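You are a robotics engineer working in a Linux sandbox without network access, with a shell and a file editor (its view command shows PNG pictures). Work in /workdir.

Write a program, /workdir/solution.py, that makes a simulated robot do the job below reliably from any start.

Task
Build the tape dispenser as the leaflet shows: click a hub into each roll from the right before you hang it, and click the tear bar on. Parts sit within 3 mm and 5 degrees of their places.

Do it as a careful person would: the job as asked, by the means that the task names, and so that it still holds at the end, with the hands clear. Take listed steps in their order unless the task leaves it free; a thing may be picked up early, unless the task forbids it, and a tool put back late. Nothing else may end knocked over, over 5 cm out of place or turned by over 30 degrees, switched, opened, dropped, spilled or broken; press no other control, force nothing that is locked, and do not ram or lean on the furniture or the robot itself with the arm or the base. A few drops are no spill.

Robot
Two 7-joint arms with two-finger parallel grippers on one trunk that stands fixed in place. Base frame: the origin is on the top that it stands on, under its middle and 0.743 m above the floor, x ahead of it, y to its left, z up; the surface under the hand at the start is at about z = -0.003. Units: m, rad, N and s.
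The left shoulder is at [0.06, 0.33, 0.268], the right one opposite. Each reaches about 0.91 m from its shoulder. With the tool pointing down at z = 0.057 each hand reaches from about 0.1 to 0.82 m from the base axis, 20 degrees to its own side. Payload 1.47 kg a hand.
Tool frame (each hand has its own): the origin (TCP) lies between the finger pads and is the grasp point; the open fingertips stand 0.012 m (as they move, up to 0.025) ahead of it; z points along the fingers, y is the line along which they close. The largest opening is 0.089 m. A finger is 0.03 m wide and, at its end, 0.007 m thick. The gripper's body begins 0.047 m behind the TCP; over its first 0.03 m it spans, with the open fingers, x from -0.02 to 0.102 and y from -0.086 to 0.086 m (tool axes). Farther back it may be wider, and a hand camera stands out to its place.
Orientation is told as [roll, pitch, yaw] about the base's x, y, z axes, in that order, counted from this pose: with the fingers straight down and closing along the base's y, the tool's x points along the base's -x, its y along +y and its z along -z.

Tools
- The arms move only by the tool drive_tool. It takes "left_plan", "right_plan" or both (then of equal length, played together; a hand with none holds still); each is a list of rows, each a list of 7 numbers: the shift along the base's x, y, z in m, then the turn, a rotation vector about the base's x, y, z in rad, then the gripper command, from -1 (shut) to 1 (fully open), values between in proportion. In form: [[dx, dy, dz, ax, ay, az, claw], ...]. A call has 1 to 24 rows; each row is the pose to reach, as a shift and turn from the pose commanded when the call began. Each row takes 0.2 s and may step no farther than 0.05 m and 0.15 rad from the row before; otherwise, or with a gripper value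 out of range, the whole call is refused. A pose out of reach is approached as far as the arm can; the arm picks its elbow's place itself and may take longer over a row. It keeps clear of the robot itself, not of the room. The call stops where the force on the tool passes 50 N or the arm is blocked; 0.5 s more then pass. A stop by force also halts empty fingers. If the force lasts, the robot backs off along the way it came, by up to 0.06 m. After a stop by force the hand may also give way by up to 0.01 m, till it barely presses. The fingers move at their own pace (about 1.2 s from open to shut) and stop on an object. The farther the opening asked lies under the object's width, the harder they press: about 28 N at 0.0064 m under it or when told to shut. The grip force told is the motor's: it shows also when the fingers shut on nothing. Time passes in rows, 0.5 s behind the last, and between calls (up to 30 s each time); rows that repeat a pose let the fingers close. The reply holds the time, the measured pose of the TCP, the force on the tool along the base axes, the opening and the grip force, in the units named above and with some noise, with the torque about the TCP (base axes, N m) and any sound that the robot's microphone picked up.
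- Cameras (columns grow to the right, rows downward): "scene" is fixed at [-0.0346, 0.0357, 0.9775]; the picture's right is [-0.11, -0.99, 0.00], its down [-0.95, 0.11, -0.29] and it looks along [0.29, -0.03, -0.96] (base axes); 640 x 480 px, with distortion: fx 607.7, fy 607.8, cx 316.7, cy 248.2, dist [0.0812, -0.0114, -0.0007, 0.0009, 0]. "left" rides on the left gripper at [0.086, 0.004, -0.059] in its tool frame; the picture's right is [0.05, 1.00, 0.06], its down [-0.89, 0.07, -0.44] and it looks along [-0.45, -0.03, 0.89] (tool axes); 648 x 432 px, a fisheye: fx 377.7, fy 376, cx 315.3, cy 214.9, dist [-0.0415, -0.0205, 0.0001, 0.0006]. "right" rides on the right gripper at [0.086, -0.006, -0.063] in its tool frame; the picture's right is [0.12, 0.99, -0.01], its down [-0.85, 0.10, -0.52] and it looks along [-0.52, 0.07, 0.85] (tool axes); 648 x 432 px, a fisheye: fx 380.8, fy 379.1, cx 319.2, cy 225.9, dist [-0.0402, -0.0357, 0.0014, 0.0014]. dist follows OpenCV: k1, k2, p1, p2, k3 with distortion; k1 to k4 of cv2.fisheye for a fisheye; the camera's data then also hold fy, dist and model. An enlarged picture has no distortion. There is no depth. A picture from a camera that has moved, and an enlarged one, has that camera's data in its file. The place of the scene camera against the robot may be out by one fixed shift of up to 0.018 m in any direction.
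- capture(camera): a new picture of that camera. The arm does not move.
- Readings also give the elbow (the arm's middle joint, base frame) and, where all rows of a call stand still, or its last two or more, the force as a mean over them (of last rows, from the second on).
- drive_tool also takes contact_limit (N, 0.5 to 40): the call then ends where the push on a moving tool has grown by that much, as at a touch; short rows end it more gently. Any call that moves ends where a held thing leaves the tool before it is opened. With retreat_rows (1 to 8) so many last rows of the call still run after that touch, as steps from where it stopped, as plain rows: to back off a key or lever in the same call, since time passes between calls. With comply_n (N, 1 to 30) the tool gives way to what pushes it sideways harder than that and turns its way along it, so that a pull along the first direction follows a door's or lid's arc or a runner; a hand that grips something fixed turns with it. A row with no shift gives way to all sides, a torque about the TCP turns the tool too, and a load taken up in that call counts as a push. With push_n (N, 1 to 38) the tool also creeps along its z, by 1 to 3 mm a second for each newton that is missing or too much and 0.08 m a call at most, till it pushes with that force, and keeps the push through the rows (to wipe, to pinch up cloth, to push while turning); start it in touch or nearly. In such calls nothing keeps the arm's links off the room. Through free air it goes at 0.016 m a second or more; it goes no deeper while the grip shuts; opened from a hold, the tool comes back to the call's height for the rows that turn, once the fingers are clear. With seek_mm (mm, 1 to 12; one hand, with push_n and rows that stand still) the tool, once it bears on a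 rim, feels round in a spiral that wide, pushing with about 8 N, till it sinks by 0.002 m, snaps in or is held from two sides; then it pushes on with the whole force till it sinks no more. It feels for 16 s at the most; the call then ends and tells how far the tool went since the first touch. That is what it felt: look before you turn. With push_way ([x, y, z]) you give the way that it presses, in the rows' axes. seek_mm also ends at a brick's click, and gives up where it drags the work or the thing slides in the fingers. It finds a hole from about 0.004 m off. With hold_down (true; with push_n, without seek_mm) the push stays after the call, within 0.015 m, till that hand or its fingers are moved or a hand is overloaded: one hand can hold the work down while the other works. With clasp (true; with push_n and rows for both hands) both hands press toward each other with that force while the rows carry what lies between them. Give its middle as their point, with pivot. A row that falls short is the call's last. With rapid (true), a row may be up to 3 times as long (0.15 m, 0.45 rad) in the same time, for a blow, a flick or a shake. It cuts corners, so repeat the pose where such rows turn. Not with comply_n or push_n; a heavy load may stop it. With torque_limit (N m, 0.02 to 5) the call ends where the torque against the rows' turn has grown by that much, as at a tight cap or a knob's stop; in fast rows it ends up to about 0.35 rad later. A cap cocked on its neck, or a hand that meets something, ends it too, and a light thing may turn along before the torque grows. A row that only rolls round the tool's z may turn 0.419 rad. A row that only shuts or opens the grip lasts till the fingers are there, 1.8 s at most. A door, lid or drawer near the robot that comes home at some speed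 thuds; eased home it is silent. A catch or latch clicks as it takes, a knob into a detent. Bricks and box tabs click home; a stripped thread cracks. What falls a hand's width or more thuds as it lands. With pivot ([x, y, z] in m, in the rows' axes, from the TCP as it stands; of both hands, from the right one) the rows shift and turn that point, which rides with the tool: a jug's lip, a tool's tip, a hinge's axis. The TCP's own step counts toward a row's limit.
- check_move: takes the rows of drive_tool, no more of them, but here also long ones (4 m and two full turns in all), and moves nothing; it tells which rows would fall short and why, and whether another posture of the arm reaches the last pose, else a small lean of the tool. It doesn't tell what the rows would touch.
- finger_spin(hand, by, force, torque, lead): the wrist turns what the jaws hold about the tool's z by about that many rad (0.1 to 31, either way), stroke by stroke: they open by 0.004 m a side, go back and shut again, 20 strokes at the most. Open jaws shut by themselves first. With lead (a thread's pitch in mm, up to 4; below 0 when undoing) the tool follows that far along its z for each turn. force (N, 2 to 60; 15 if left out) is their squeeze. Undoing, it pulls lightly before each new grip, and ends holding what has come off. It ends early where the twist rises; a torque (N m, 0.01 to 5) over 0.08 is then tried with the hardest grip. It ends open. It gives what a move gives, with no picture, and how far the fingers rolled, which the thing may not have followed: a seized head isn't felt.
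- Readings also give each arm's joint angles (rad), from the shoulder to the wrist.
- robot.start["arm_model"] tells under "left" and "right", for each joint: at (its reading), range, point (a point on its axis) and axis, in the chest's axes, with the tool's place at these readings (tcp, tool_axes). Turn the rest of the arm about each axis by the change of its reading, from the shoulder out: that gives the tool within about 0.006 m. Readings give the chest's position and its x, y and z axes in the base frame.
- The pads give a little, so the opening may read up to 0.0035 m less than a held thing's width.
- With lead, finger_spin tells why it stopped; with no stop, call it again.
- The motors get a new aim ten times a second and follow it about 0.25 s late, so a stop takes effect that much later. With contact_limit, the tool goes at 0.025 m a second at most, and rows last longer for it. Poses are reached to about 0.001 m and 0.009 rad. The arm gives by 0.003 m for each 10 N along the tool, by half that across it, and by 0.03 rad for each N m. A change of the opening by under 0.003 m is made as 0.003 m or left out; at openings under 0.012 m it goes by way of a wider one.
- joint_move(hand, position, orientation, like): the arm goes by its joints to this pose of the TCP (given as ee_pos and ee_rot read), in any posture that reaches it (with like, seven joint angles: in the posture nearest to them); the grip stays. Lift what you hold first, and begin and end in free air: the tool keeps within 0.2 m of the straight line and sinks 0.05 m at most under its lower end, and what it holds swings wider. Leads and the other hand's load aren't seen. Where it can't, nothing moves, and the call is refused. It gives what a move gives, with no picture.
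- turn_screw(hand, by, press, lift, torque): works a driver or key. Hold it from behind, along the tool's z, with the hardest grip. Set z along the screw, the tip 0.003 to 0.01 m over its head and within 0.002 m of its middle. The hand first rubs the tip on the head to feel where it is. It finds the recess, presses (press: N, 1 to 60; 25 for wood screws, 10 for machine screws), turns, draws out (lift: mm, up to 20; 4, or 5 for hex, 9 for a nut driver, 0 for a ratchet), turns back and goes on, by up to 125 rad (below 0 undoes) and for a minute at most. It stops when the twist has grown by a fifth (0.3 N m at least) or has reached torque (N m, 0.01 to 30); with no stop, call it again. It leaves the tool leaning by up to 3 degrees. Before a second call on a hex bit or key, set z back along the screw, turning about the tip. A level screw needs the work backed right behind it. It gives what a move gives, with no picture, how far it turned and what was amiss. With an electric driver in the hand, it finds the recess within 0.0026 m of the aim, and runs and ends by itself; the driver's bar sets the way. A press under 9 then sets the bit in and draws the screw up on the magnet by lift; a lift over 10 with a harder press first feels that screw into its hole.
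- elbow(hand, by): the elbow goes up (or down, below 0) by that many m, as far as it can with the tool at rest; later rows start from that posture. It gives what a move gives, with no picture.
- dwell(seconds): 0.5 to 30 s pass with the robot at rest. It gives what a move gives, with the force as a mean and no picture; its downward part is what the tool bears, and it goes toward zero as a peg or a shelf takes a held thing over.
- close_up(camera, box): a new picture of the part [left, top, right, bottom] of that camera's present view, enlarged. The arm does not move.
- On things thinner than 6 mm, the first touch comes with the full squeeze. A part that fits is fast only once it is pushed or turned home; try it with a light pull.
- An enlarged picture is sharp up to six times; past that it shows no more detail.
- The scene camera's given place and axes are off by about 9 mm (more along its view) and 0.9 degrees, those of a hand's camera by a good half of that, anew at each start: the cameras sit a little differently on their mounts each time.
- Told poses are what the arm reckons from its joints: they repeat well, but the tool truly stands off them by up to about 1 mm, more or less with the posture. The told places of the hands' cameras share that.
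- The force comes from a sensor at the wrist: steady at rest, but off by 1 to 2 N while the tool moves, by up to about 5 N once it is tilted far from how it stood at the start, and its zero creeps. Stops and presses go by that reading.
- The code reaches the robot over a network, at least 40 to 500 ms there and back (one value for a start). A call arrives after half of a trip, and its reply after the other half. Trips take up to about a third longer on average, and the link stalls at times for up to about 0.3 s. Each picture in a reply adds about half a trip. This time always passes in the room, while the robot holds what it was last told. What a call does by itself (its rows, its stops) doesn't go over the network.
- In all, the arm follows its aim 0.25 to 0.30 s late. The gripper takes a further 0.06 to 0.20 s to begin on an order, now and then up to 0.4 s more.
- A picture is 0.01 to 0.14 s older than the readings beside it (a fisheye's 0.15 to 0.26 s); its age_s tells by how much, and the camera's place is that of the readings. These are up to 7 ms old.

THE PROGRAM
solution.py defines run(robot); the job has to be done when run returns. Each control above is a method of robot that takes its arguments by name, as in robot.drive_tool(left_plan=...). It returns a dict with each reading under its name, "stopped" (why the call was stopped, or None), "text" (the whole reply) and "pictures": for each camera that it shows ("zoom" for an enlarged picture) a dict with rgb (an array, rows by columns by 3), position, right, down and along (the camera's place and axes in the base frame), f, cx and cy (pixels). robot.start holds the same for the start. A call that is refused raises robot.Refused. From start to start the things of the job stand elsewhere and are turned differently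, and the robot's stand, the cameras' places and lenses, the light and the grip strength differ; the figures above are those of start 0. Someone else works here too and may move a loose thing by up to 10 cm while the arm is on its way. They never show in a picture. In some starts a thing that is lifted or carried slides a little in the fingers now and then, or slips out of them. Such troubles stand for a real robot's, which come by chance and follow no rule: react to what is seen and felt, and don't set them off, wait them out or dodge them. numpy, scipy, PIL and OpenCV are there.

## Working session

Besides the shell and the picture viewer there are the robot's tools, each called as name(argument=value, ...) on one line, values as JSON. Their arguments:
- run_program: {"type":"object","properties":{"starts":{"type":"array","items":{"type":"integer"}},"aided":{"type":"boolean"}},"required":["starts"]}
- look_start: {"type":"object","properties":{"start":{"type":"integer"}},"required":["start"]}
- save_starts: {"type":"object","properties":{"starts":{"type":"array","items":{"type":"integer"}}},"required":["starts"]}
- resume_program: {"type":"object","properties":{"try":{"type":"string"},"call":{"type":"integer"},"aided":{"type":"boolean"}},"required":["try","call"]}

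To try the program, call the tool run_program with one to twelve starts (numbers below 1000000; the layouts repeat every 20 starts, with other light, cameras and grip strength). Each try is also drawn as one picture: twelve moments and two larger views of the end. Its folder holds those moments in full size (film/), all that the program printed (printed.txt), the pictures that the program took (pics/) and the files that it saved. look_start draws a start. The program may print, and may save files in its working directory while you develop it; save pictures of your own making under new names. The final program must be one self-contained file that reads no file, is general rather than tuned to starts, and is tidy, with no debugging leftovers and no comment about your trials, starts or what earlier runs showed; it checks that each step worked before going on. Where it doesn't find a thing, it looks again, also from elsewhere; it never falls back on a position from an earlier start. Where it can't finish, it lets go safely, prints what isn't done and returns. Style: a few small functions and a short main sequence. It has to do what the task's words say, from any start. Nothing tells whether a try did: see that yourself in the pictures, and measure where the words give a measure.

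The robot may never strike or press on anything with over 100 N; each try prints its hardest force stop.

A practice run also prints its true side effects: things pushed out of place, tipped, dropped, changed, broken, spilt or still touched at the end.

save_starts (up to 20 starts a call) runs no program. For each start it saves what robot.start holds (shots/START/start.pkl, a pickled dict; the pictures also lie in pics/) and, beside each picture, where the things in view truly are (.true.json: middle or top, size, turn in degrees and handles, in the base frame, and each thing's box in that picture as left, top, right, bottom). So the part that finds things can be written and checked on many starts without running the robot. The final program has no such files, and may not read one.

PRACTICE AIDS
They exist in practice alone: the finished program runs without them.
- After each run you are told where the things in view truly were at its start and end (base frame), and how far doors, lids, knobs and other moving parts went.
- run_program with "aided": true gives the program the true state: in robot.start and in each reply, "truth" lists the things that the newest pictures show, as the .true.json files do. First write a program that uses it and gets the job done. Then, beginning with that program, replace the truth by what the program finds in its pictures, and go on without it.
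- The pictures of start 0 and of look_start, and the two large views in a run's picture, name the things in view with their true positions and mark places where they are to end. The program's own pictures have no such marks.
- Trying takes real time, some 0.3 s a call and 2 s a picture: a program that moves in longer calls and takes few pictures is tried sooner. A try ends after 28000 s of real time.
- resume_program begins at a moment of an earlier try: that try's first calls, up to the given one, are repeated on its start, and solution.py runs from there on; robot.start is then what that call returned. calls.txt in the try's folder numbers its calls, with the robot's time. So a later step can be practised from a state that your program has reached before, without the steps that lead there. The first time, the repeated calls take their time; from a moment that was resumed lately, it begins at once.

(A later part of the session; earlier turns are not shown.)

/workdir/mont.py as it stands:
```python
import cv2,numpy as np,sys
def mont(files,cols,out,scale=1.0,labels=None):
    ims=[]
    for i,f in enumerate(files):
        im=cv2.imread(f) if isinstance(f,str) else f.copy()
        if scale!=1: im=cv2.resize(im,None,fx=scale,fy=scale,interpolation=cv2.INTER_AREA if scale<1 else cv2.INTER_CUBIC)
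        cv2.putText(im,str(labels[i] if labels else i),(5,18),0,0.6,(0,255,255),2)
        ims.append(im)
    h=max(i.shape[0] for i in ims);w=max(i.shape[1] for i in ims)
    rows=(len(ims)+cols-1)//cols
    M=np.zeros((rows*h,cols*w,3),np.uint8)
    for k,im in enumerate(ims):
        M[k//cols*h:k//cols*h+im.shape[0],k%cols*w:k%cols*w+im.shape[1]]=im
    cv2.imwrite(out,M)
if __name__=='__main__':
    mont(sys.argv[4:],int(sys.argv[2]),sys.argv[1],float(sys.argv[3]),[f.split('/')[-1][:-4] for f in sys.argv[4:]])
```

```bash
cd /workdir && ls runs/024_start23 && cat off.py && grep -n -E "STEP|PRINT|CLICK|INSPECT|SHORT|SOUGHT" runs/024_start23/log.txt | tail -32
```

```text
calls.txt
film
film.png
log.txt
pics
printed.txt
solution.py
views.pkl
"""offline harness"""
import os; os.environ['OMP_NUM_THREADS']='1'; os.environ['OPENBLAS_NUM_THREADS']='1'
import glob,pickle,json,sys,time,types
import numpy as np, cv2
cv2.setNumThreads(1)
np.set_printoptions(precision=3,suppress=True,linewidth=200)
src=''.join(open(f).read() for f in sorted(glob.glob('/workdir/src/[1-9]_*.py')))
open('/tmp/sol_off.py','w').write(src)
sys.path.insert(0,'/tmp')
import sol_off as S
from sol_off import *
from mont import mont
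def fmt(v):
    if isinstance(v,(float,np.floating)): return f"{v:.3f}"
    if isinstance(v,(np.ndarray,list,tuple)): return "["+" ".join(fmt(x) for x in v)+"]"
    return str(v)
QUIET=[False]
S.note=lambda *a: None if QUIET[0] else print(' '.join(fmt(v) for v in a))
class FakeRobot:
    def __init__(s,n): s.start=pickle.load(open(f'/workdir/shots/{n%20}/start.pkl','rb'))
def truth(n):
    T={}
    for f in glob.glob(f'/workdir/shots/{n}/pics/*.true.json'):
        for t in json.load(open(f))['things']: T[(t['name'],tuple(t['centre']) if 'centre' in t else None)]=t
    return list(T.values())
def loadrun(run,told=False,only=None):
    n=int(run.split('start')[1]); b=Bench(FakeRobot(n))
    V=pickle.load(open(f'/workdir/runs/{run}/views.pkl','rb'))
    files=sorted(glob.glob(f'/workdir/runs/{run}/pics/*zoom.png'))
    views=[]
    for i,(v,f) in enumerate(zip(V,files)):
        h=b.left if v['hand']=='left' else b.right
        h.told_mount=v['told']; h.balance=v.get('balance',1.0); h.mount=v['told'] if told else v['mount']
        if only is not None and i not in only: views.append(None); continue
        h.reply=dict(h.reply); h.reply[h.name+'_width']=v['opening']
        w=View(dict(v['pic'],rgb=cv2.imread(f)[...,::-1]),h); w.grippers=v.get('grippers') or [apply(w.tool,gripper(round(v['opening']/MM)).triangles)]; w.rec=v; w.index=i
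        views.append(w)
    return b,views
def setstate(b,view):
    K=[BASE,LEAFLET,PLATE,ROLLER,BAR,HUB,YELLOW,SILVER,*WITH_HUB.values()]; P=[]
    for name,k,scale,po,carrier in view.rec['state']: p=Part(K[k]); p.scale=scale; p.put(po); p.held=carrier; P.append(p)
    b.base,b.leaflet,*b.parts=P; b.room=view.rec.get('room')
def draw(view,items,up=1,screens=None):
    """items: (shape,to_camera)"""
    im=np.uint8(np.clip(view.image,0,255))[...,::-1].copy()
    im=np.uint8(255*(im/255)**0.7)
    if up!=1: im=cv2.resize(im,None,fx=up,fy=up,interpolation=cv2.INTER_CUBIC)
    for shape,tc in items:
        _,px,nr,rim=outline(view,shape,tc,np.zeros((0,3,3)) if screens is None else screens)
        for p,n,r in zip(px,nr,rim):
            q=(p+.5)*up-.5
            cv2.circle(im,tuple(np.int32(q*16)),10,(0,255,0) if r else (255,0,255),-1,cv2.LINE_AA,4)
    return im
def drawall(b,view,up=1):
    return draw(view,[(p.kind.shape,view.from_world@p.sized()) for p in b.known()],up)
def load6(n):
    import dat
    L,T=dat.load(f'006_start{n}'); b=Bench(FakeRobot(n)); views=[]
    for e in L:
        h=b.left if e['hand']=='left' else b.right
        h.reply=dict(h.reply); h.reply[h.name+'_width']=e['width']
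        w=View(e['pic'],h); w.grippers=[apply(w.tool,gripper(round(e['width']/MM)).triangles)]; w.tag=e['tag']; w.width=e['width']; views.append(w)
    return b,views
def true_scale(T): return np.mean([x['size'][2]/.162 for x in T if 'roller' in x['name']]+[x['size'][0]/.18 for x in T if 'base' in x['name']]+[x['size'][0]/.15 for x in T if 'bar' in x['name']])
def show(b,view,part,size=440,refit=True,pad=25):
    g=b.guess(part); shape=part.kind.shape
    if refit: b.fit({part:g},[view])
    others=[apply(t.sized(),t.kind.shape.triangles) for t in b.known(part)]
    s=Sight(view,part.kind,Guess(view.from_world,0,0),g,pose(),apply(view.from_world,np.vstack(view.grippers+others))); tc=s.to_camera()
    sc=agreement(s.support())
    ch,px,nr,rim=outline(view,shape,tc,s.screens)
    allpx=view.pixels(apply(tc,shape.corners)); lo,hi=allpx.min(0)-pad,allpx.max(0)+pad; k=size/(hi-lo).max(); lo=(lo+hi)/2-size/k/2
    im=cv2.warpAffine(np.uint8(255*(view.image[...,::-1]/255)**0.7),np.array([[k,0,-lo[0]*k],[0,k,-lo[1]*k]]),(size,size),flags=cv2.INTER_CUBIC)
    if len(ch):
        off,cl=view.edges_near(px,nr,4); close=(abs(off)<max(1.0,0.8*MM*view.focal/norm(tc[:3,3])))&(cl>0.15)
        col=view.mask(part.kind.colour)[view.cells(px-2.5*nr)]|shape.trim[ch]
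        for p,r,c,o in zip(px,rim,close,col):
            cv2.circle(im,tuple(np.int32((p-lo)*k*16)),20 if r else 6,((0,255,0) if o else (255,128,0)) if c else (0,255,255),-1,cv2.LINE_AA,4)
    cv2.putText(im,f'v{view.index} {sc:.2f}',(5,size-8),0,0.6,(255,255,255),2)
    return im
def nearest(b,view,name):
    return min([p for p in b.known() if name in p.name],key=lambda p:norm(view.pixels(apply(view.from_world,p.pose[:3,3]))-view.size/2))
def shows(items,cols=3,size=440,refit=True,pad=25):
    ims=[]
    for run,i,name in items:
        n=len(glob.glob(f'/workdir/runs/{run}/pics/*zoom.png')); i%=n
        b,views=loadrun(run,only=[i]); setstate(b,views[i])
        part=[p for p in b.parts if p.held in('left','right')][0] if name=='held' else nearest(b,views[i],name)
        ims.append(show(b,views[i],part,size,refit,pad))
    mont(ims,cols,'/workdir/v/a.png',1)
def sethand(view):
    h=view.hand; h.reply=dict(h.reply); h.reply[h.name+'_ee_pos']=view.tool[:3,3]; h.reply[h.name+'_ee_rot']=Rotation.from_matrix(view.tool[:3,:3]@DOWN).as_euler('xyz'); h.reply[h.name+'_width']=view.rec['opening']
def worker(run,idx):
    b,views=loadrun(run,only=idx); b.__class__=Builder; views=[views[i] for i in idx]
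    setstate(b,views[-1])
    for v in views: sethand(v)
    for p in b.parts:
        if p.held: p.put(p.pose,{'left':b.left,'right':b.right,'base':b.base}[p.held])
    return b,views
146:SHORT side plate [0.744 0.188 -0.437]
155:INSPECT side plate 0.93 0.909 [-0.239 0.406 -0.426] 0.34
156:STEP side plate 3
197:SHORT side plate [1.69 -0.155 -0.167]
206:INSPECT side plate 0.89 0.886 [0.032 0.334 -0.162] 0.499
207:STEP side plate 4
217:PRINT Setback: the side plate is not where it was.
265:SHORT side plate [1.34 0.27 0.162]
274:INSPECT side plate 0.907 0.906 [0.04 -0.343 -0.085] 0.488
275:STEP guide roller
316:SHORT guide roller [0.232 0.11 1.36]
325:INSPECT guide roller 0.887 0.877 [0.283 0.296 -0.198] 0.223
326:STEP tear bar
364:SHORT tear bar [0.316 -0.177 2.33]
370:CLICK True 32.3
380:INSPECT tear bar 0.784 0.894 [1.29 0.276 1.7] 1.9
381:STEP hub of the silver roll
460:SHORT hub [-0.789 0.218 -0.183]
474:CLICK True 18.3
484:STEP silver roll
517:SHORT silver roll [0.529 0.264 4.46]
526:INSPECT silver roll 0.823 0.826 [-0.368 -0.258 0.203] 0.29
527:STEP hub of the yellow roll
598:SHORT hub [-1.71 0.358 0.007]
622:CLICK False 41.1
631:PRINT Setback: the hub does not click in from this side.
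686:SHORT hub [-2.06 -0.094 -0.35]
709:CLICK True 23.2
718:STEP yellow roll
747:SHORT yellow roll [1.6 0.504 0.162]
756:INSPECT yellow roll 0.817 0.833 [1.12 0.436 0.429] 0.285
757:PRINT The tape dispenser is built.
```

View /workdir/runs/024_start23/film.png

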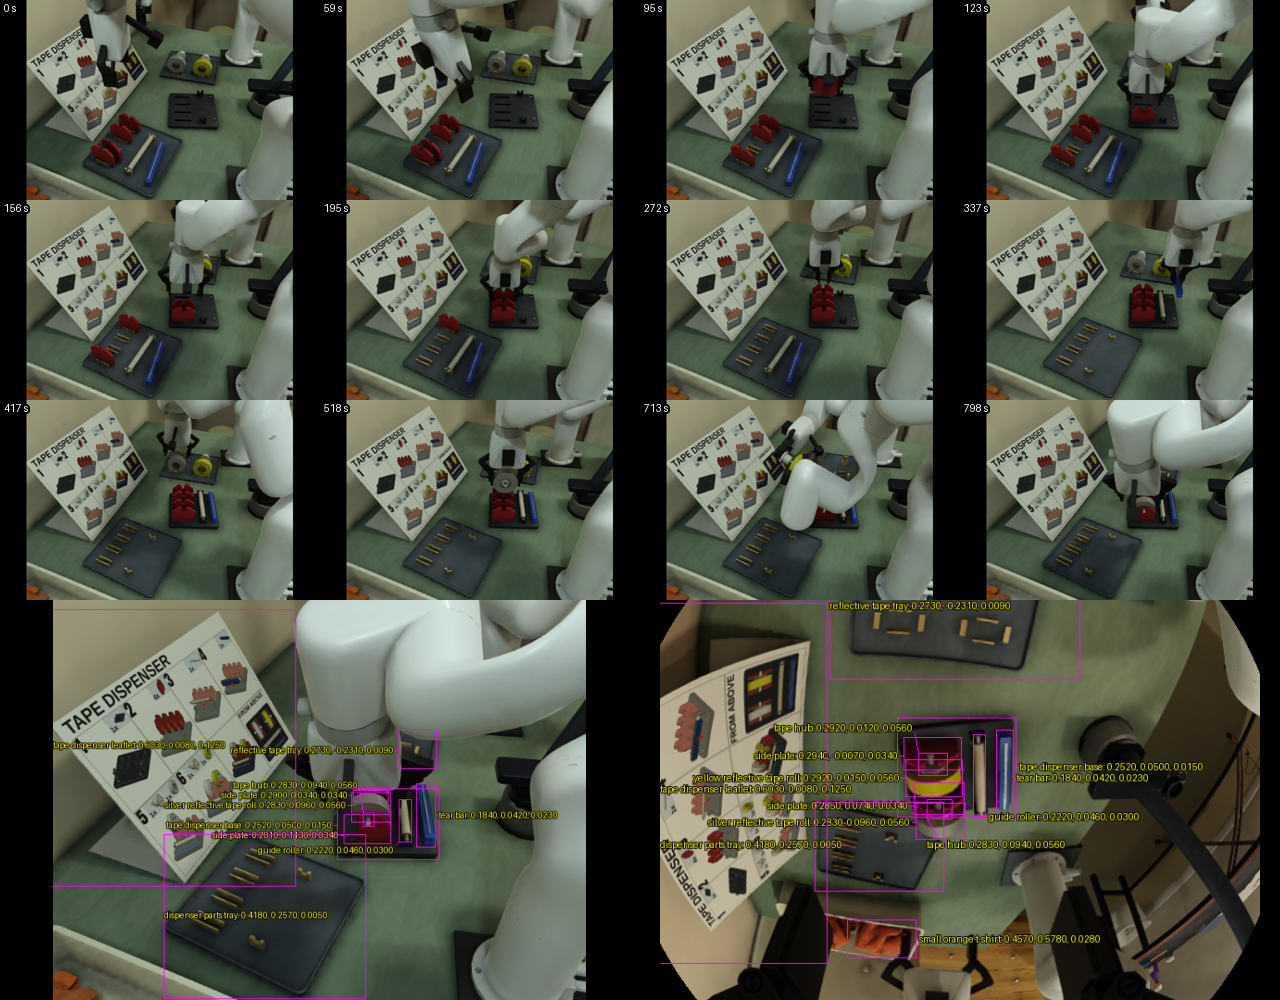

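```bash
cd /workdir && sed -n 527,717p runs/024_start23/log.txt | cut -c1-150 | grep -v -E "view|elbow|fits" | sed 's/ q \[[^]]*\]//' | awk 'NR>20'
```

```text
  #315 l 579.5 [287.4 -164.2 143.6] [0 -0.249 -1.72] F [-0.3, 0.2, 0.1] w 84.8 
confirm yellow roll [0.943] [312] [1.04 1.96 0.5 -0.918 0.957 8.33]
  #317 l 581.5 [228.7 -153 98.7] [-0.003 -0.255 -1.72] F [-0.5, 0.1, 0.1] w 84.8 
confirm yellow roll [0.942 0.917] [312 331] [0.263 0.018 0.043 10.3 6.43 -2.03]
  #319 l 583.1 [229 -155.2 91.6] [0 -0.239 -1.72] F [-0.7, 0.6, 0.1] w 84.8 
  #320 l 584.4 [229.1 -156.1 91] [-0.003 -0.251 -1.71] F [-0.4, 0.0, 0.2] w 84.8 
  #321 l 585.6 [229.7 -155.9 91.9] [0.003 -0.243 -1.71] F [-0.7, 0.1, 0.0] w 84.8 
  #322 l 589.1 [227.6 -168.4 42.5] [0.002 -0.243 -1.72] F [-0.5, 0.5, 0.0] w 84.8 {'contact_limit': 6}
  #323 l 590.7 [227.8 -168.2 42.6] [-0.006 -0.245 -1.72] F [-0.6, 0.2, 0.4] w 74.8 
  #324 l 592.2 [227.4 -168.7 67.4] [-0.006 -0.245 -1.72] F [-0.3, 0.4, -0.9] w 74.8 
chose 1.5 right [0.382 -0.029 0.246] [1.27 0.351 -0] 1.85
chose 0.855 left [0.29 0.22 0.212] [-0.341 0.089 0] -1.61
  #325 l 596.8 [284.3 187.8 207.8] [-0.075 -0.335 -1.6] F [-0.7, 0.5, -0.6] w 74.8 
  #326 l 598.1 [290 220.1 212] [-0.082 -0.344 -1.59] F [-0.4, 0.3, -0.5] w 74.8 
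  #327 r 601.5 [381.8 -28.9 245.3] [-0.018 -1.32 1.86] F [0.5, 1.9, -0.3] w 41.2 
  #328 l 605 [321.9 184.9 194.5] [0.597 -0.379 -2.91] F [-0.6, 0.6, -0.4] w 74.8 
  #330 l 609.6 [356 146.9 176.1] [0.946 0.566 2.51] F [-0.2, 0.8, -0.8] w 74.8 
  #331 l 612.7 [380.1 119.9 162.7] [0.002 1.32 1.3] F [-0.4, 0.7, -0.6] w 74.8 
  #332 r 613.9 [363.6 36.1 228.1] [-0.017 -1.31 1.86] F [0.2, 1.7, -0.1] w 41.2 
  #333 l 615.6 [361.6 54.7 145.2] [-0.025 1.31 1.28] F [-0.2, 0.6, -0.6] w 74.8 
hold hub 0.69 0.69 [-0.678 -0.337 0.297] [0.007 -0.002 -0.001] [21.7 -0.337 20.3]
hold yellow roll 0.754 0.873 [-0.65 0.303 0.845] [-0.011 0.002 0.001] [-3.31 0.303 7.25]
compare [[0.791 0.736] [295 277] [-0.1 -0.7 0.1 -7.1 0.3 -81.5]] [[0.76 0.618] [226 239] [-0 0.3 0.1 -1.5 0.5 -6.7]]
off [9.97 1.37 1.63] [-0.002 0.005 0.003]
  #336 r 618.3 [362.7 34.9 228.2] [-0.014 -1.31 1.85] F [0.7, 1.8, -0.2] w 41.2 
  #337 r 619.8 [362.9 34.7 218.3] [-0.012 -1.31 1.85] F [0.4, 1.7, -0.2] w 41.2 {'contact_limit': 8}
hold hub 0.611 0.611 [0.325 -0.14 -0.48] [0.005 -0.001 0] [21.8 -0.516 20.1]
hold yellow roll 0.841 0.857 [-0.467 0.121 -0.583] [0.003 -0.011 -0.01] [-3.51 0.312 7.36]
compare [[0.772 0.909] [283 135] [-0 -1.4 -0.9 -14.3 2.7 9.4]] [[0.662 0.547] [201 239] [0 0 -0 -0 0.2 -1.6]]
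off [1.02 -0.365 -0.107] [-0.005 -0.003 0.01]
  #340 r 622.7 [363.7 34.5 207.5] [0.025 -1.31 1.82] F [0.4, 2.0, 0.0] w 41.2 
  #341 r 627 [363.5 34.2 174.5] [0.026 -1.31 1.81] F [0.1, 1.7, -0.1] w 41.2 {'contact_limit': 8}
SHORT hub [-1.71 0.358 0.007]
  #342 r 629 [363.2 34.2 173.9] [0.052 -1.31 1.8] F [-0.1, 2.2, 0.0] w 51.7 
  #343 r 630.5 [363.4 34.3 188.1] [0.052 -1.31 1.79] F [0.2, 2.0, -0.2] w 51.7 
  #344 r 632.6 [363.5 34.3 188] [0.052 -1.31 1.8] F [0.1, 2.0, -0.2] w 15.5 
  #345 r 633.6 [363.4 34.3 185.3] [0.051 -1.31 1.8] F [0.5, 1.6, 0.1] w 15.5 
  #346 r 634.7 [363.3 33.9 182.3] [0.053 -1.31 1.8] F [0.6, 2.1, 0.1] w 15.5 
  #347 r 635.8 [363.4 34.2 179.4] [0.053 -1.31 1.8] F [0.4, 2.1, -0.4] w 15.5 
  #348 r 636.8 [363.4 34 176.9] [0.053 -1.31 1.8] F [0.3, 1.7, 0.6] w 15.5 
  #349 r 637.9 [363.4 34.4 175.7] [0.039 -1.32 1.81] F [-0.3, 0.6, 5.1] w 15.5 
  #350 r 639 [363.9 34.9 174.4] [0.023 -1.32 1.83] F [-0.9, -0.7, 9.7] w 15.5 
  #351 r 640 [364.1 35 174] [0.024 -1.32 1.83] F [-1.5, -1.0, 12.5] w 15.5 
  #352 r 641 [364.5 35.3 172.5] [0.021 -1.33 1.83] F [-2.3, -0.8, 16.2] w 15.5 
  #353 r 642.1 [364.4 35.7 170.7] [0.017 -1.33 1.83] F [-3.0, -0.9, 20.2] w 15.5 
  #354 r 643.2 [364.5 36.4 169.3] [0.016 -1.34 1.84] F [-3.5, -1.7, 23.0] w 15.5 
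  #355 r 644.2 [364 36.5 167.7] [0.009 -1.34 1.84] F [-3.5, -1.1, 26.5] w 15.5 
  #356 r 645.3 [364.4 36.6 166.5] [0.007 -1.34 1.85] F [-4.7, -1.3, 29.1] w 15.5 
  #357 r 646.4 [364.5 37.5 164.7] [0.012 -1.35 1.84] F [-5.4, -1.4, 32.5] w 15.5 
  #358 r 647.4 [364.1 37.9 162.1] [0.042 -1.35 1.82] F [-4.7, -0.6, 33.6] w 16 
  #359 r 648.5 [364.6 37.8 156.6] [0.049 -1.34 1.81] F [-2.4, 1.4, 28.5] w 16.4 
  #360 r 649.5 [364.5 38.3 155.1] [0.033 -1.34 1.82] F [-2.9, 1.9, 30.8] w 16.4 
  #361 r 650.6 [364.5 38.8 153.6] [0.019 -1.34 1.84] F [-3.7, 1.3, 34.4] w 16.8 
  #362 r 651.7 [364.6 39.5 152.1] [0.009 -1.34 1.85] F [-4.5, 0.8, 37.2] w 16.8 
  #363 r 652.8 [364.6 39.7 151.1] [0 -1.34 1.86] F [-5.2, 1.1, 39.2] w 17.2 
  #364 r 653.8 [364.6 40 150.2] [-0.009 -1.34 1.86] F [-5.7, 0.8, 40.9] w 17.2 
CLICK False 41.1
  #365 r 655.5 [366.5 40.3 158.4] [-0.043 -1.35 1.9] F [-2.7, -3.6, 19.6] w 16.8 
  #366 r 656.9 [368.2 40 162] [-0.063 -1.34 1.92] F [-1.4, -2.8, 10.3] w 15.3 
  #367 r 657.9 [368.5 39.6 163.9] [-0.087 -1.34 1.94] F [-2.1, -2.4, 6.6] w 15.3 
  #368 r 659 [368.9 39.5 164.8] [-0.08 -1.34 1.93] F [-2.0, -2.1, 5.4] w 15.3 
  #369 r 660 [368.9 39.3 165.8] [-0.073 -1.34 1.93] F [-1.6, -1.9, 3.8] w 15.3 
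  #370 r 661.1 [369 39.4 166.4] [-0.068 -1.34 1.92] F [-1.1, -1.1, 3.2] w 15.5 
  #371 r 662.8 [366.9 40.3 165.6] [-0.04 -1.34 1.9] F [-3.0, -0.7, 2.8] w 9.7 
  #372 r 665.8 [368.9 39.9 216.1] [-0.068 -1.34 1.92] F [0.6, 1.8, -0.2] w 9.2 
PRINT Setback: the hub does not click in from this side.
  #373 l 667.1 [361.7 54.8 145] [-0.026 1.31 1.28] F [-0.2, 0.8, -0.7] w 75.6 
  #374 r 668.4 [368.8 39.9 215.9] [-0.068 -1.34 1.92] F [0.6, 1.7, -0.3] w 9.2 
  #375 l 670 [380 120 162.2] [-0.026 1.31 1.27] F [-0.2, 0.4, -0.8] w 75.6 
  #376 r 671.7 [387 -25.5 231.7] [-0.068 -1.34 1.92] F [0.5, 1.8, 0.0] w 9.2 
chose 1.58 right [0.431 -0.033 0.225] [1.33 -0.136 0] 0.165
chose 1.11 left [0.29 0.22 0.212] [-0.36 0.047 0] -2.27
  #377 l 676.4 [342.4 162.1 182.9] [0.859 0.358 2.6] F [-0.2, 0.7, -0.9] w 75.6 
  #378 l 679.9 [301.8 207.1 205.4] [0.379 -0.307 -2.68] F [-0.3, 0.4, -0.6] w 75.6 
  #379 l 681.8 [290.5 219.7 211.9] [0.197 -0.309 -2.3] F [-0.5, 0.5, -0.7] w 75.6 
  #380 r 685.2 [417.1 -29.6 226.3] [1.25 -0.66 0.223] F [0.4, 1.9, -0.2] w 9.2 
  #381 r 687.5 [430.6 -31.4 224] [1.33 -0.262 -0.04] F [0.1, 1.9, -0.5] w 9.2 
  #382 l 691 [322.4 178.6 205.8] [-0.311 -0.822 -1.11] F [-0.7, 0.2, -0.7] w 75.6 
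  #383 l 694.5 [352.3 140.7 200.5] [-1.32 -0.388 0.009] F [-0.5, 0.7, -0.4] w 75.6 
  #384 r 695.7 [438.4 35.7 208.3] [1.33 -0.262 -0.04] F [0.0, 1.6, -0.6] w 9.2 
  #385 l 697.4 [358.8 72.3 183.5] [-1.32 -0.388 0.007] F [-0.4, 0.8, -1.0] w 75.6 
hold hub 0.288 0.479 [14 -1.93 1.22] [0.049 0.205 0.009] [33.7 0.011 14.5]
hold yellow roll 0.156 0.856 [-10.3 0.051 -0.147] [0.017 0.143 0.058] [-14.4 0.022 8.76]
compare [[0.842 0.83] [325 140] [-0.3 -1.6 0.2 3 1.9 -4.6]] [[0.201 0.597] [105 206] [-1 -0.4 0.1 30 -8.9 25.8]]
off [-5.42 0.614 -20.4] [0.01 -0.374 0.028]
  #388 r 701.2 [441.5 16.3 214.2] [1.44 -0.3 -0.427] F [-0.4, 2.0, -1.1] w 9.2 
  #389 r 702.2 [441.5 16.4 214.1] [1.44 -0.3 -0.427] F [-0.4, 1.9, -1.1] w 9.2 {'contact_limit': 8}
hold hub 0.558 0.552 [-3.96 -0.541 2.23] [0.027 -0.082 0.01] [30.7 -0.313 16.2]
hold yellow roll 0.882 0.882 [-0.28 0.797 -1.26] [-0.005 -0.002 0.004] [-14.4 0.087 8.93]
compare [[0.856 0.872] [325 132] [-0.3 -1.1 -0.2 5.8 -2.2 0.6]] [[0.721 0.744] [136 216] [0.2 0.4 0 -19.1 12.5 -8.8]]
off [2.45 1.31 -0.076] [0.004 0.08 -0.017]
  #392 r 705.2 [442.2 16.5 215.2] [1.41 -0.305 -0.347] F [-0.1, 1.9, -0.9] w 9.2 
  #393 r 706.2 [438.8 18.2 214.1] [1.41 -0.305 -0.347] F [0.1, 1.8, -0.9] w 9.2 {'contact_limit': 8}
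hold hub 0.743 0.569 [-0.363 -0.041 -0.029] [0.039 0.001 0.005] [30.2 -0.318 16.6]
hold yellow roll 0.861 0.861 [-0.324 0.112 -1.13] [-0.004 -0.004 -0.002] [-14.4 -0 8.85]
compare [[0.819 0.879] [325 131] [-0.2 -1.3 0 5.1 -3.2 -2.5]] [[0.762 0.688] [135 220] [-0.3 0.2 -0.1 -43.8 21 -12.5]]
off [-0.674 0.452 -0.879] [0.005 0.002 -0.003]
  #396 r 709 [429.5 21.6 210.9] [1.41 -0.306 -0.349] F [0.0, 1.8, -0.7] w 9.2 
  #397 r 710.3 [430.8 21.6 212.1] [1.41 -0.311 -0.339] F [0.0, 1.6, -0.7] w 9.2 
  #398 r 711.5 [430.1 21 212.2] [1.41 -0.299 -0.349] F [0.1, 2.0, -0.6] w 9.2 
  #399 r 712.8 [430.3 21.1 211.8] [1.41 -0.311 -0.34] F [0.0, 1.7, -1.0] w 9.2 
  #400 r 717.1 [401.3 33.9 202.1] [1.4 -0.308 -0.346] F [0.2, 1.8, -1.2] w 9.2 {'contact_limit': 8}
SHORT hub [-2.06 -0.094 -0.35]
  #401 r 718.7 [401.5 33.9 202.1] [1.4 -0.308 -0.346] F [0.2, 1.7, -0.8] w 19.6 
  #402 r 720 [406.4 31.6 203.5] [1.4 -0.308 -0.346] F [0.1, 1.9, -0.8] w 19.6 
  #403 r 721.3 [406.4 31.6 203.5] [1.39 -0.31 -0.342] F [0.0, 1.9, -0.8] w 15.5 
  #404 r 722.4 [403.4 33.5 202.3] [1.39 -0.31 -0.342] F [0.2, 2.1, -0.8] w 15.5 
  #405 r 723.4 [401.1 34.1 201.2] [1.39 -0.31 -0.342] F [0.2, 2.0, -0.9] w 15.5 
  #406 r 724.5 [398.7 35.9 201.3] [1.39 -0.31 -0.342] F [-0.1, 2.2, -1.0] w 15.5 
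  #407 r 725.5 [396 36.2 200.1] [1.39 -0.311 -0.346] F [1.6, 1.9, -0.3] w 15.5 
  #408 r 726.6 [395.4 37.3 199.7] [1.4 -0.312 -0.353] F [3.1, 0.2, 0.2] w 15.5 
  #409 r 727.7 [393.9 37.1 199.7] [1.4 -0.312 -0.356] F [4.8, -0.1, -0.1] w 15.5 
  #410 r 728.7 [392.7 38.2 199.5] [1.4 -0.314 -0.361] F [6.9, -1.3, 1.0] w 15.5 
  #411 r 729.8 [391.3 38.3 198.9] [1.4 -0.314 -0.365] F [8.9, -1.9, 1.1] w 15.5 
  #412 r 730.9 [390.3 38.8 198.2] [1.4 -0.316 -0.368] F [10.7, -2.7, 1.4] w 15.5 
  #413 r 731.9 [389.2 39.1 198.1] [1.4 -0.318 -0.372] F [12.6, -4.1, 1.9] w 15.5 
  #414 r 733 [387.9 39.6 197.6] [1.4 -0.316 -0.377] F [15.3, -5.6, 2.4] w 15.5 
  #415 r 734.1 [386.5 39.7 196.8] [1.4 -0.316 -0.379] F [17.2, -6.5, 2.8] w 15.5 
  #416 r 735.2 [385.3 40.1 196.2] [1.4 -0.316 -0.382] F [18.7, -7.7, 2.9] w 15.5 
  #417 r 736.2 [384.1 40.6 195.6] [1.4 -0.316 -0.384] F [20.2, -9.1, 3.1] w 15.5 
  #418 r 737.3 [382.1 41.4 194.8] [1.4 -0.318 -0.386] F [21.5, -9.4, 2.7] w 15.5 
  #419 r 738.4 [380.3 42.2 194.3] [1.4 -0.316 -0.388] F [22.7, -10.1, 2.7] w 15.5 
  #420 r 739.4 [378.4 43.4 193.3] [1.4 -0.316 -0.389] F [22.9, -10.0, 3.4] w 15.5 
  #421 r 740.5 [376 44.7 192.6] [1.4 -0.314 -0.391] F [23.6, -11.0, 3.8] w 15.5 
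  #422 r 741.6 [371.3 47.7 191.5] [1.41 -0.309 -0.384] F [20.3, -8.6, 3.9] w 15.3  heard: snap
CLICK True 23.2
  #423 r 743.2 [377.1 45.3 194.5] [1.41 -0.312 -0.393] F [9.1, -2.8, 2.1] w 15.5 
  #424 r 744.5 [379.3 44.8 195.6] [1.4 -0.314 -0.398] F [4.5, -0.6, 0.9] w 15.5 
  #425 r 745.6 [380.6 44.6 196.2] [1.4 -0.314 -0.396] F [2.6, 0.9, 0.6] w 16 
  #426 r 746.6 [381.4 44.3 196.6] [1.4 -0.314 -0.395] F [2.1, 1.3, 0.6] w 16 
  #427 r 748.3 [381.7 43.7 195.3] [1.39 -0.314 -0.396] F [4.0, 0.3, -2.1] w 29.3 
  #428 l 750 [352.4 140.3 201] [-1.32 -0.386 0.005] F [-0.5, 0.7, -0.5] w 75.2 
  #429 r 751.6 [350.9 -16.9 207.6] [1.4 -0.316 -0.394] F [-0.1, 2.1, -0.5] w 30 
  #430 r 753.9 [351.1 -16.9 207.5] [1.4 -0.316 -0.394] F [-0.1, 2.1, -0.5] w 88.8 
```

```bash
cd /workdir && ls runs | tr '\n' ' '; grep -c "CLICK False" runs/*/log.txt | grep -v ":0"; cat src/t_hub.py; sed -n 150,342p src/1_shapes.py
```

```text
002_start1 003_start0 004_start2 005_start2 006_start1 006_start11 006_start2 006_start6 006_start8 006_start9 007_start9 008_start12 008_start17 008_start3 008_start4 008_start7 008_start9 009_start0 009_start3 009_start5 010_start3 010_start7 011_start3 011_start7 012_start3 012_start9 013_start7 014_start7 015_start0 015_start5 015_start7 016_start0 017_start0 018_start0 019_start0 019_start5 020_start10 021_start0 021_start10 021_start17 021_start5 021_start7 021_start9 022_start29 022_start9 023_start18 023_start29 023_start3 024_start21 024_start22 024_start23 024_start24 024_start26 024_start49 runs/024_start21/log.txt:1
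runs/024_start23/log.txt:1
def run(robot):
    b = Builder(robot)
    order = b.read_leaflet(b.survey())
    if b.loose(BAR)[0].pose[2, 2] > 0.7:
        try: b.set_in(BAR, (0, PIN_Y, 14.5))
        except Setback as e: print(e)
    roll = max(b.loose(YELLOW) + b.loose(SILVER), key=lambda p: p.pose[0, 3] * (1 if b.loose(BAR) else -1))
    roll.put(max(roll.alikes(), key=lambda a: a[2, 2] + a[1, 0])); roll.kind = replace(roll.kind, reversible=False)
    b.pick([roll], hands=[b.left])
    hub = b.pick(b.loose(HUB), hands=[b.right])
    M = pose([0.33, 0, b.table + 0.19], turn(Z * pi))
    def tool(part, goal):
        want = np.array([0, -part.carrier.side * 0.87, -0.5])
        return max((a @ inv(part.local) for a in part.alikes(goal)), key=lambda t: t[:3, 2] @ want)
    b.park(b.right)
    b.left.go(*b.way(b.left, tool(roll, M)))
    far = tool(hub, M @ pose(X * 0.055))
    b.right.go(*b.way(b.right, far @ pose(-0.08 * Z)), far)
    for k in range(2):
        views = [b.right.photo((roll.pose + hub.pose)[:3, 3] / 2, 0.09), b.left.photo((roll.pose + hub.pose)[:3, 3] / 2, 0.09)]
        b.confirm(roll, views); b.confirm(hub, views[::-1])
        rel = inv(roll.pose) @ tool(hub, roll.pose @ pose(X * HUB_HOME * b.unit))
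        if k == 0: b.right.go(roll.pose @ pose(X * 0.032) @ rel, step=0.01)
    R = roll.pose; axis = R[:3, 0]
    at = lambda d: R @ pose(X * d * MM) @ rel
    b.right.settle(at(29))
    def rep(tag):
        b.left.reply = b.right.reply
        note(tag, (inv(roll.pose) @ b.right.pose @ inv(rel))[:3, 3] * 1000, "F", b.right.read("ft_force") @ R[:3, :3])
    for d in (18, 12, 9, 7, 5):
        b.right.move(at(d), step=0.0015, contact_limit=15); rep(f"at {d}")
    b.right.jaws(0.052); b.right.go(at(22), step=0.005); b.right.jaws(0.016)
    def both(d, claw):
        b.right.reply = robot.drive_tool(right_plan=[[*map(float, -axis * d), 0, 0, 0, claw]] * 2, left_plan=[[*map(float, axis * d), 0, 0, 0, -1]] * 2); rep("push")
        return b.right.read("ft_force") @ axis
    both(0.003, b.right.claw)
    for k in range(50):
        if both(0.001, b.right.claw) > 37: break
    while both(-0.002, b.right.claw) > 1.5: pass
    b.right.jaws(0)
    for k in range(4):
        if both(-0.001, -1) < -3.5: break
        faces = np.vstack([own + first for (_, own), first in zip(solids, firsts)])
        self.corners = np.vstack([corners for corners, _ in solids]) * MM
        self.boxes = [(corners.min(0) * MM, corners.max(0) * MM) for corners, _ in solids]
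        self.radius = norm(self.corners, axis=1).max()
        self.triangles = self.corners[faces]
        normals = np.cross(*(self.triangles[:, k] - self.triangles[:, 0] for k in (1, 2)))
        normals /= norm(normals, axis=1, keepdims=True) + 1e-18
        owner = {(face[k - 1], face[k]): i for i, face in enumerate(faces) for k in range(3)}
        rows, in_trim, run = [], [], 0
        for (a, b), left in owner.items():
            right = owner.get((b, a), left)
            if a < b and normals[left] @ normals[right] < 0.9999:
                edge = self.corners[b] - self.corners[a]
                count, run = divmod(run + norm(edge) / (spacing * MM), 1)
                rows += [(self.corners[a] + edge * (k + 0.5) / count, edge / norm(edge),
                          normals[left], normals[right]) for k in range(int(count))]
                in_trim += [a >= last_plain] * int(count)
        self.points, self.ways, self.left, self.right = np.array(rows).transpose(1, 0, 2)
        self.trim = np.array(in_trim)
        self.sharp = (self.left * self.right).sum(1) < 0.8

    def distance(self, points):
        """Roughly how near the nearest of the points comes, up to 0.02 m; below 0 inside."""
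        points = points[norm(points, axis=1) < self.radius + 0.02]
        return min(np.maximum(low - points, points - high).max(1).min(initial=0.02)
                   for low, high in self.boxes)


def fingertip(opening):
    """How far the fingertips stand ahead of the TCP; they swing on 55 mm links."""
    return np.sqrt(0.0547 ** 2 - (opening / 2 - 0.0095) ** 2) - 0.030


@lru_cache(maxsize=None)
def gripper(opening_mm):
    """The room that fingers, palm, camera and wrist take up, in the tool frame."""
    half, tip = opening_mm / 2, fingertip(opening_mm * MM) / MM
    solids = [prism(oblong(20, 50), 2, -77, -47), prism(oblong(17, 20, 0, (86, 0)), 2, -85, -45),
              prism(oblong(39, 60), 2, -150, -77), prism(oblong(45, 45), 2, -290, -150)]
    link = [(half + 1, tip - 40), (half + 19, tip - 40), (62 + half * 0.55, -60), (half / 3, -60)]
    for side in (1, -1):
        solids += [prism(oblong(15.5, 4, 0, (0, side * (half + 4))), 2, tip - 45, tip),
                   prism(oblong(9, 3.5, 0, (0, side * (half + 11))), 2, tip - 45, tip - 13),
                   prism(np.array(link) * (side, 1), 0, -18, 18)]
    return Shape(solids, 4)


@dataclass(eq=False)
class Grip:
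    """A way to hold a part, in the part's frame."""
    closing: np.ndarray
    approach: np.ndarray
    tips: tuple          # the point between the fingertips
    width: float
    gap: float = 5       # room left by each finger on the way in
    cost: float = 0

    def tool(self, scale):
        place = np.array(self.tips) * MM * scale - self.approach * fingertip(self.width * MM * scale)
        return pose(place, np.c_[np.cross(self.closing, self.approach), self.closing, self.approach])

    def opening(self, scale):
        return min(WIDE_OPEN, (self.width * scale + 2 * self.gap) * MM)


def tilted(*grips, least=-0.75, most=0.75, rise=0):
    """The grips, each also with the hand leaning away from its camera's side, or toward it (below 0).
    With rise, the leaning fingers reach no deeper than upright ones."""
    return tuple(replace(grip, approach=turn(grip.closing * tilt) @ grip.approach,
                         tips=grip.tips - grip.approach * rise * abs(np.sin(tilt)),
                         cost=grip.cost + abs(tilt) + tilt ** 2)
                 for grip in grips for tilt in np.arange(least, most + 0.1, 0.25))


@dataclass(eq=False)
class Kind:
    """A sort of part. Its frame is that of the built dispenser: x right, y back, z up."""
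    name: str
    shape: Shape
    colour: str
    ups: tuple = (Z,)         # the axes that can point up while it lies about
    cradles: tuple = ()       # heights over the table at which its tray holds it level
    round: bool = False       # alike all round x
    reversible: bool = False  # alike after half a turn about z
    entry: float = 0          # how far it slides into its seat
    grips: tuple = ()         # for setting it in
    passing_grips: tuple = ()  # for taking it up any old how and passing it to the other hand


FINGERTIPS = Kind("fingertips", Shape(
    [prism(outline, 1, side * inner, side * outer) for side in (1, -1)
     for outline, inner, outer in [(oblong(14.7, 21, 2.9, (0.7, -11.2)), 44.5, 47.3),
                                   (oblong(14.7, 26, 4.1, (0.7, -13.7)), 47.3, 52.4)]], 1), "black")
FINGER_ROOTS = Shape([prism(outline, 1, side * inner, side * 60) for side in (1, -1)
                      for outline, inner in [(oblong(16, 25, 0, (0, -26)), 51.5),
                                             (oblong(19, 12, 0, (0, -38)), 43)]], 10)

SLOTS = (-64.45, -22.15, 22.15, 64.45)
SLOT_Y, FORK_Y, PIN_Y, BASE_HEIGHT = 38.2, -32.2, -73.4, 18
FORK = mirrored([(12, 0), (12, 30.3), (7.5, 30.3), (4.6, 25.5), (4.6, 18.2)], FORK_Y)
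BASE = Kind("base", Shape(
    [prism(oblong(90, 90, 8), 2, -BASE_HEIGHT, 0)]
    + [prism(oblong(4.3, 30.35, 0, (x, SLOT_Y)), 2, 0, 0.01) for x in SLOTS]
    + [prism(FORK, 0, x - 2.9, x + 2.9) for x in (-74.4, 74.4)], 3,
    [lathe([(0, 2.9), (11.3, 2.9), (12.3, 1.9)], 2, (x, PIN_Y), 16) for x in (-60.3, 60.3)]), "dark")
LEAFLET = Kind("leaflet", Shape([prism(oblong(210, 147.3), 2, -2, 0)], 6), "pale")

PLATE_OUTLINE = mirrored([(28, -37.5), (30, -34.5), (30, -27.5), (40.1, -27.5), (40.1, 18.5),
                          (20.1, 37.5), (9, 37.5), (5.6, 31.9), (5.6, 18.5)])
PLATE = Kind(
    "side plate", Shape([loft([[(side * (3.96 if z > -37 else 2.5), y, z) for y, z in PLATE_OUTLINE]
                               for side in (-1, 1)])]),
    "red", (Z, X), reversible=True, entry=10,
    grips=tilted(*[Grip(Y, -Z, (x, 0, -12), 80, cost=abs(x) / 20) for x in (0, 7, -7)],
                 Grip(X, -Z, (0, 0, 8), 8, cost=1.5)),
    passing_grips=tuple(Grip(Y, side * X, (side * 2.8, 0, -8), 80) for side in (1, -1)))
ROLLER = Kind(
    "guide roller", Shape([lathe([(-80.8, 4), (-69.3, 4), (-69.3, 8.07), (69.3, 8.07), (69.3, 4),
                                  (80.8, 4)], sides=24)], 2),
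    "grey", cradles=(14,), round=True, reversible=True, entry=12,
    grips=tilted(Grip(Y, -Z, (0, 0, -13), 16), Grip(Y, -Z, (0, 0, -6.5), 16, cost=0.5), rise=13))
BAR_TOP = 9.2
BAR = Kind(
    "tear bar", Shape([prism(oblong(75.2, 8.8, 3.5), 2, -14.5, BAR_TOP)], 2,
                      [prism(oblong(68.2, 1.2), 2, BAR_TOP, 14.3)]),
    "blue", (Z, Y), reversible=True, entry=12, grips=tilted(Grip(Y, -Z, (0, 0, -11), 18), rise=13),
    passing_grips=tilted(*[Grip(Z, side * Y, (x, side * 7, 0), 29) for side in (1, -1) for x in (44, -44)], rise=13))

HUB_PROFILE = np.array([(-28.3, 5.05), (-14.1, 5.05), (-14.1, 13), (-10, 15.75), (10, 15.75),
                        (10, 21.4), (15.2, 21.4), (15.2, 5.05), (28.3, 5.05)])
HUB_FLANGE = 15.2
HUB_HOME = 2.5   # from a roll's middle to its hub's
HUB = Kind(
    "hub", Shape([lathe(HUB_PROFILE)], 1),
    "grey", (turn(Y * 0.275) @ Z, turn(Y * -0.89) @ Z), (11,), round=True, entry=28,
    grips=tilted(Grip(-Y, -Z, (22, 0, -10), 43), least=-0.5, most=0)
    + tilted(Grip(Y, -Z, (22, 0, -10), 43, cost=0.5), least=0, most=0.5),
    passing_grips=tuple(Grip(*np.array([side * Y, -Z, (-14, 0, -9)]) @ turn(X * pi * 7 / 9), 31.5)
                        for side in (1, -1)))
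TAPE, CORE = (lathe([(-12.5, inner), (-12.5, outer), (12.5, outer), (12.5, inner), (-12.5, inner)], sides=40)
              for inner, outer in ((18.4, 40), (16.4, 18.1)))
ROLL_GRIPS = tilted(Grip(-Y, -Z, (0, 0, -12), 80), least=-0.25) + tilted(Grip(Y, -Z, (0, 0, -12), 80, cost=0.7))
YELLOW, SILVER = (Kind(name, Shape([TAPE], 1.5, [CORE]), colour, (Z, X), round=True, entry=55, grips=ROLL_GRIPS)
                  for name, colour in (("yellow roll", "yellow"), ("silver roll", "grey")))
WITH_HUB = {kind: replace(kind, shape=Shape([TAPE], 1.5, [CORE, lathe(HUB_PROFILE + (HUB_HOME, 0))]),
                          ups=(Z, turn(Y * 1.21) @ Z, turn(Y * -1.09) @ Z)) for kind in (YELLOW, SILVER)}


class Part:
    def __init__(self, kind):
        self.kind, self.name, self.scale = kind, kind.name, 1.0
        self.carrier = None   # the hand that holds it, or the base once it is set in
        self.local = None     # its pose on its carrier or else in the room; None while unknown
        self.grip = None
        self.source = None    # the tool's pose when it was taken up
        self.last_place = None

    @property
    def pose(self):
        return self.local if self.carrier is None else self.carrier.pose @ self.local

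    def put(self, place, carrier=None):
        self.carrier, self.local = carrier, place if carrier is None else inv(carrier.pose) @ place

    def update(self, place):
        """Takes over a refined pose; a round part keeps its turn about its own axis."""
        place, axes = rigid(place), self.pose[:3, :3]
        if self.kind.round:
            place[:3, :3] = turn(swing(axes[:, 0], place[:3, 0])) @ axes
        self.put(place, self.carrier)

    def lose(self):
        self.last_place = self.pose[:3, 3]
        self.put(None)

    def sized(self, place=None):
        return (self.pose if place is None else place) @ pose(axes=np.eye(3) * self.scale)

    def standoff(self, grip, gap):
        """The tool's pose, in the part's frame, with the fingertips this far short of the part."""
        hold = grip.tool(self.scale)
        nearest = apply(self.sized(inv(hold)), self.kind.shape.corners)[:, 2].min()
        return hold @ pose(Z * (nearest - gap - fingertip(grip.opening(self.scale))))

    def alikes(self, place=None):
        """The poses in which the part looks just the same."""
        place = self.pose if place is None else place
        level = np.arctan2(-place[2, 1], place[2, 2])
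        rolls = level + np.arange(36) * pi / 18 if self.kind.round else [0]
        return [place @ pose(axes=turn(X * roll) @ turn(Z * flip))
                for roll in rolls for flip in (0, pi)[:1 + self.kind.reversible]]
```

```bash
cd /workdir && for r in 011_start3 011_start7 012_start3 012_start9 013_start7 014_start7; do echo == $r; grep -E "^(at |push)|heard" runs/$r/log.txt | sed 's/ q \[[^]]*\]//' | awk '{ if ($1=="push") printf "%s/%s ", $2, $6; else if ($1=="at") printf "at%s:%s/%s ", $2,$3,$7; else printf "<%s %s> ", $(NF-1), $NF }' | cut -c1-900; echo; grep -n "roll.put\|roll = " runs/$r/solution.py | cut -c1-170; done
```

```text
== 011_start3

1010:    roll = b.loose(order[0])[0]
1011:    roll.put(max(roll.alikes(), key=lambda a: a[2, 2] - a[1, 0])); roll.kind = replace(roll.kind, reversible=False)
== 011_start7
at24:[23.733/[0.001 at21:[21.624/[0.001 at18:[17.272/[0.103 at15:[15.292/[-0.613 at12:[12.097/[-0.308 at9:[9.410/[-0.105 at7:[6.275/[-0.105 at5:[5.157/[-0.205 16.0/roll 15.0/roll 14.0/roll 13.0/roll 12.0/roll 11.0/roll 10.0/roll 9.0/roll 8.0/roll 7.0/roll 6.0/roll 5.0/roll 4.0/roll 3.0/roll 2.0/roll 1.0/roll 0.0/roll -1.0/roll -2.0/roll -3.0/roll 

1010:    roll = b.loose(order[0])[0]
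1011:    roll.put(max(roll.alikes(), key=lambda a: a[2, 2] - a[1, 0])); roll.kind = replace(roll.kind, reversible=False)
== 012_start3

== 012_start9

== 013_start7

== 014_start7
grep: runs/013_start7/log.txt: No such file or directory
grep: runs/014_start7/log.txt: No such file or directory
```

```bash
cd /workdir && grep -n -E "STEP|PRINT|CLICK|INSPECT|SHORT|SOUGHT|heard" runs/024_start21/log.txt | cut -c1-140 | tail -42
```

```text
288:SHORT side plate [0.015 -0.214 0.34]
297:INSPECT side plate 0.896 0.909 [0.147 -0.387 0.086] 0.114
298:STEP guide roller
340:SHORT guide roller [-0.77 0.226 0.731]
349:INSPECT guide roller 0.673 0.735 [0.624 0.003 -0.031] 0.13
350:STEP tear bar
387:SHORT tear bar [-0.651 -0.307 1.83]
391:KEYS {'heard': 'snap'}
392:  #205 l 366.2 [211.5 -60.6 42.6] [-0.012 -0.002 2.87] F [-4.3, 14.1, 31.4] w 18.5 q [0.5, 0.2, 0.7, 2.4, -0.3, 0.6, 1.2]  heard: snap
393:CLICK True 30.3
403:INSPECT tear bar 0.682 0.502 [0.076 0.828 -0.714] 7.85
404:STEP hub of the yellow roll
474:PRINT Setback: something is in the way of the yellow roll.
490:PRINT Setback: something is in the way of the yellow roll.
509:PRINT Setback: something is in the way of the yellow roll.
571:SHORT hub [1.54 -0.961 0.965]
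603:CLICK False 40.9
609:PRINT Setback: the hub does not click in from this side.
663:SHORT hub [-2.09 -0.231 -0.072]
678:  #401 l 681.2 [326.6 -183.9 178.2] [-1.59 0.319 -0.356] F [-13.8, 10.1, 7.6] w 15.2 q [0.7, 0.5, 0.0, 2.2, 1.9, 1.4, 2.4]  heard: snap
679:CLICK True 18.5
691:STEP yellow roll
725:SHORT yellow roll [-0.729 -0.905 27.6]
728:SOUGHT yellow roll [-0.565 -3.78 15.1]
730:PRINT Setback: the yellow roll does not go into its place.
756:SHORT yellow roll [-1.04 -1.18 27.9]
758:SOUGHT yellow roll [-0.469 -2.99 13.8]
760:PRINT Setback: the yellow roll does not go into its place.
789:SHORT yellow roll [-0.063 -0.622 0.06]
798:INSPECT yellow roll 0.128 0.152 [1.42 1.66 -0.819] 2.27
799:PRINT Setback: the yellow roll does not sit in its place.
814:PRINT Setback: the yellow roll is not where it was.
883:SHORT yellow roll [-0.404 -0.14 10.4]
885:SOUGHT yellow roll [-4.94 -0.274 -2.15]
894:INSPECT yellow roll 0.185 0.167 [-0.226 -0.488 0.834] 0.851
895:PRINT Setback: the yellow roll does not sit in its place.
910:PRINT Setback: the yellow roll is not where it was.
977:SHORT yellow roll [-0.498 0.591 -0.3]
986:INSPECT yellow roll 0.172 0.205 [0.345 0.572 -0.643] 0.554
987:PRINT Setback: the yellow roll does not sit in its place.
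998:PRINT Setback: the yellow roll is not where it was.
999:PRINT Not done: yellow roll, hub of the silver roll, silver roll
```

View /workdir/runs/024_start21/film.png

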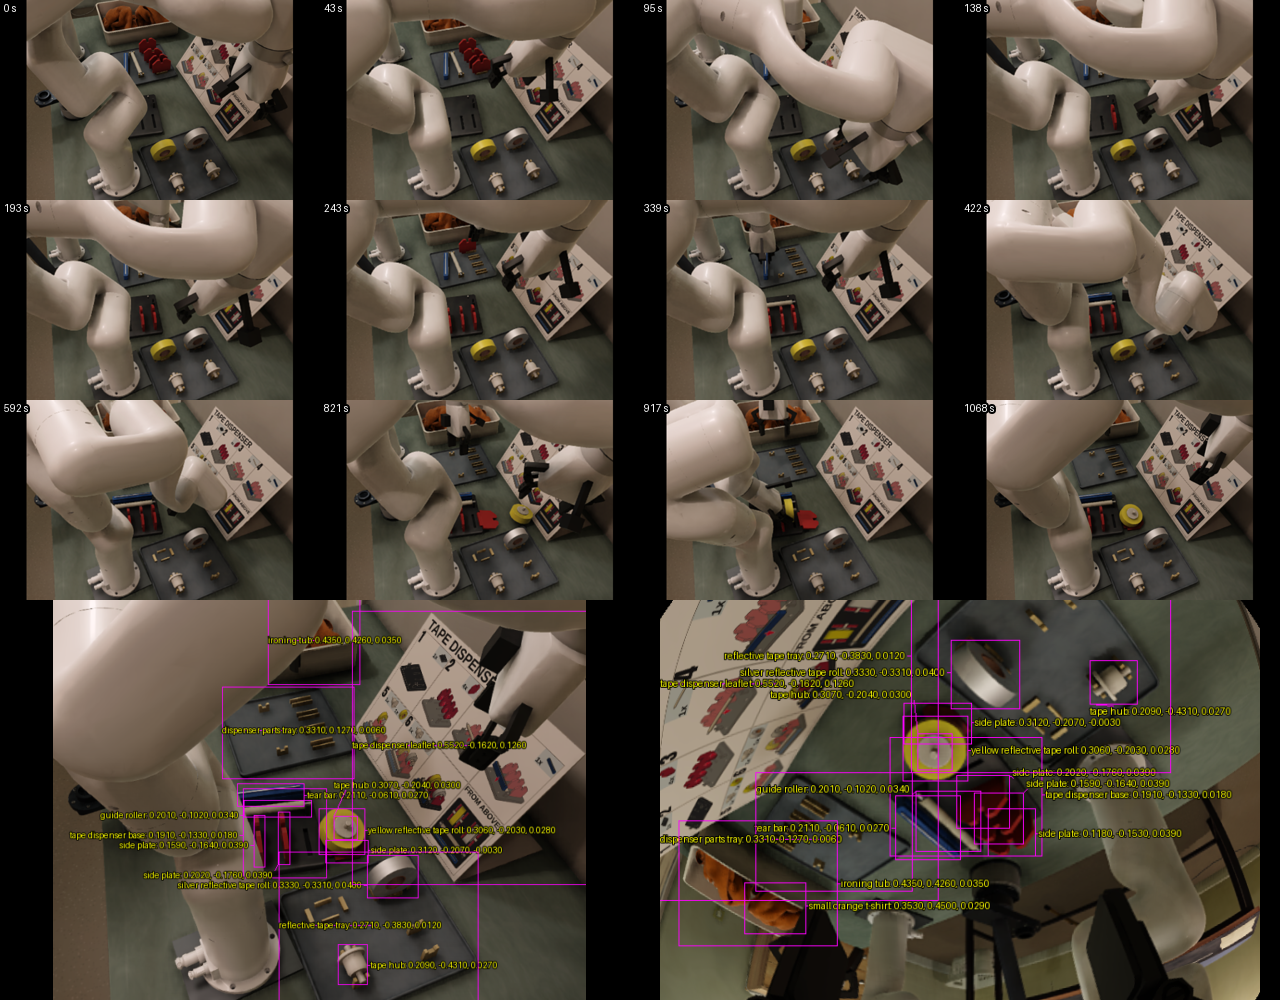

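save_starts(starts=[21,23,41,43])

```text
shots/21: start.pkl, pics/000_scene.true.json, pics/000_right.true.json, pics/000_left.true.json
shots/23: start.pkl, pics/000_scene.true.json, pics/000_right.true.json, pics/000_left.true.json
shots/41: start.pkl, pics/000_scene.true.json, pics/000_right.true.json, pics/000_left.true.json
shots/43: start.pkl, pics/000_scene.true.json, pics/000_right.true.json, pics/000_left.true.json
```

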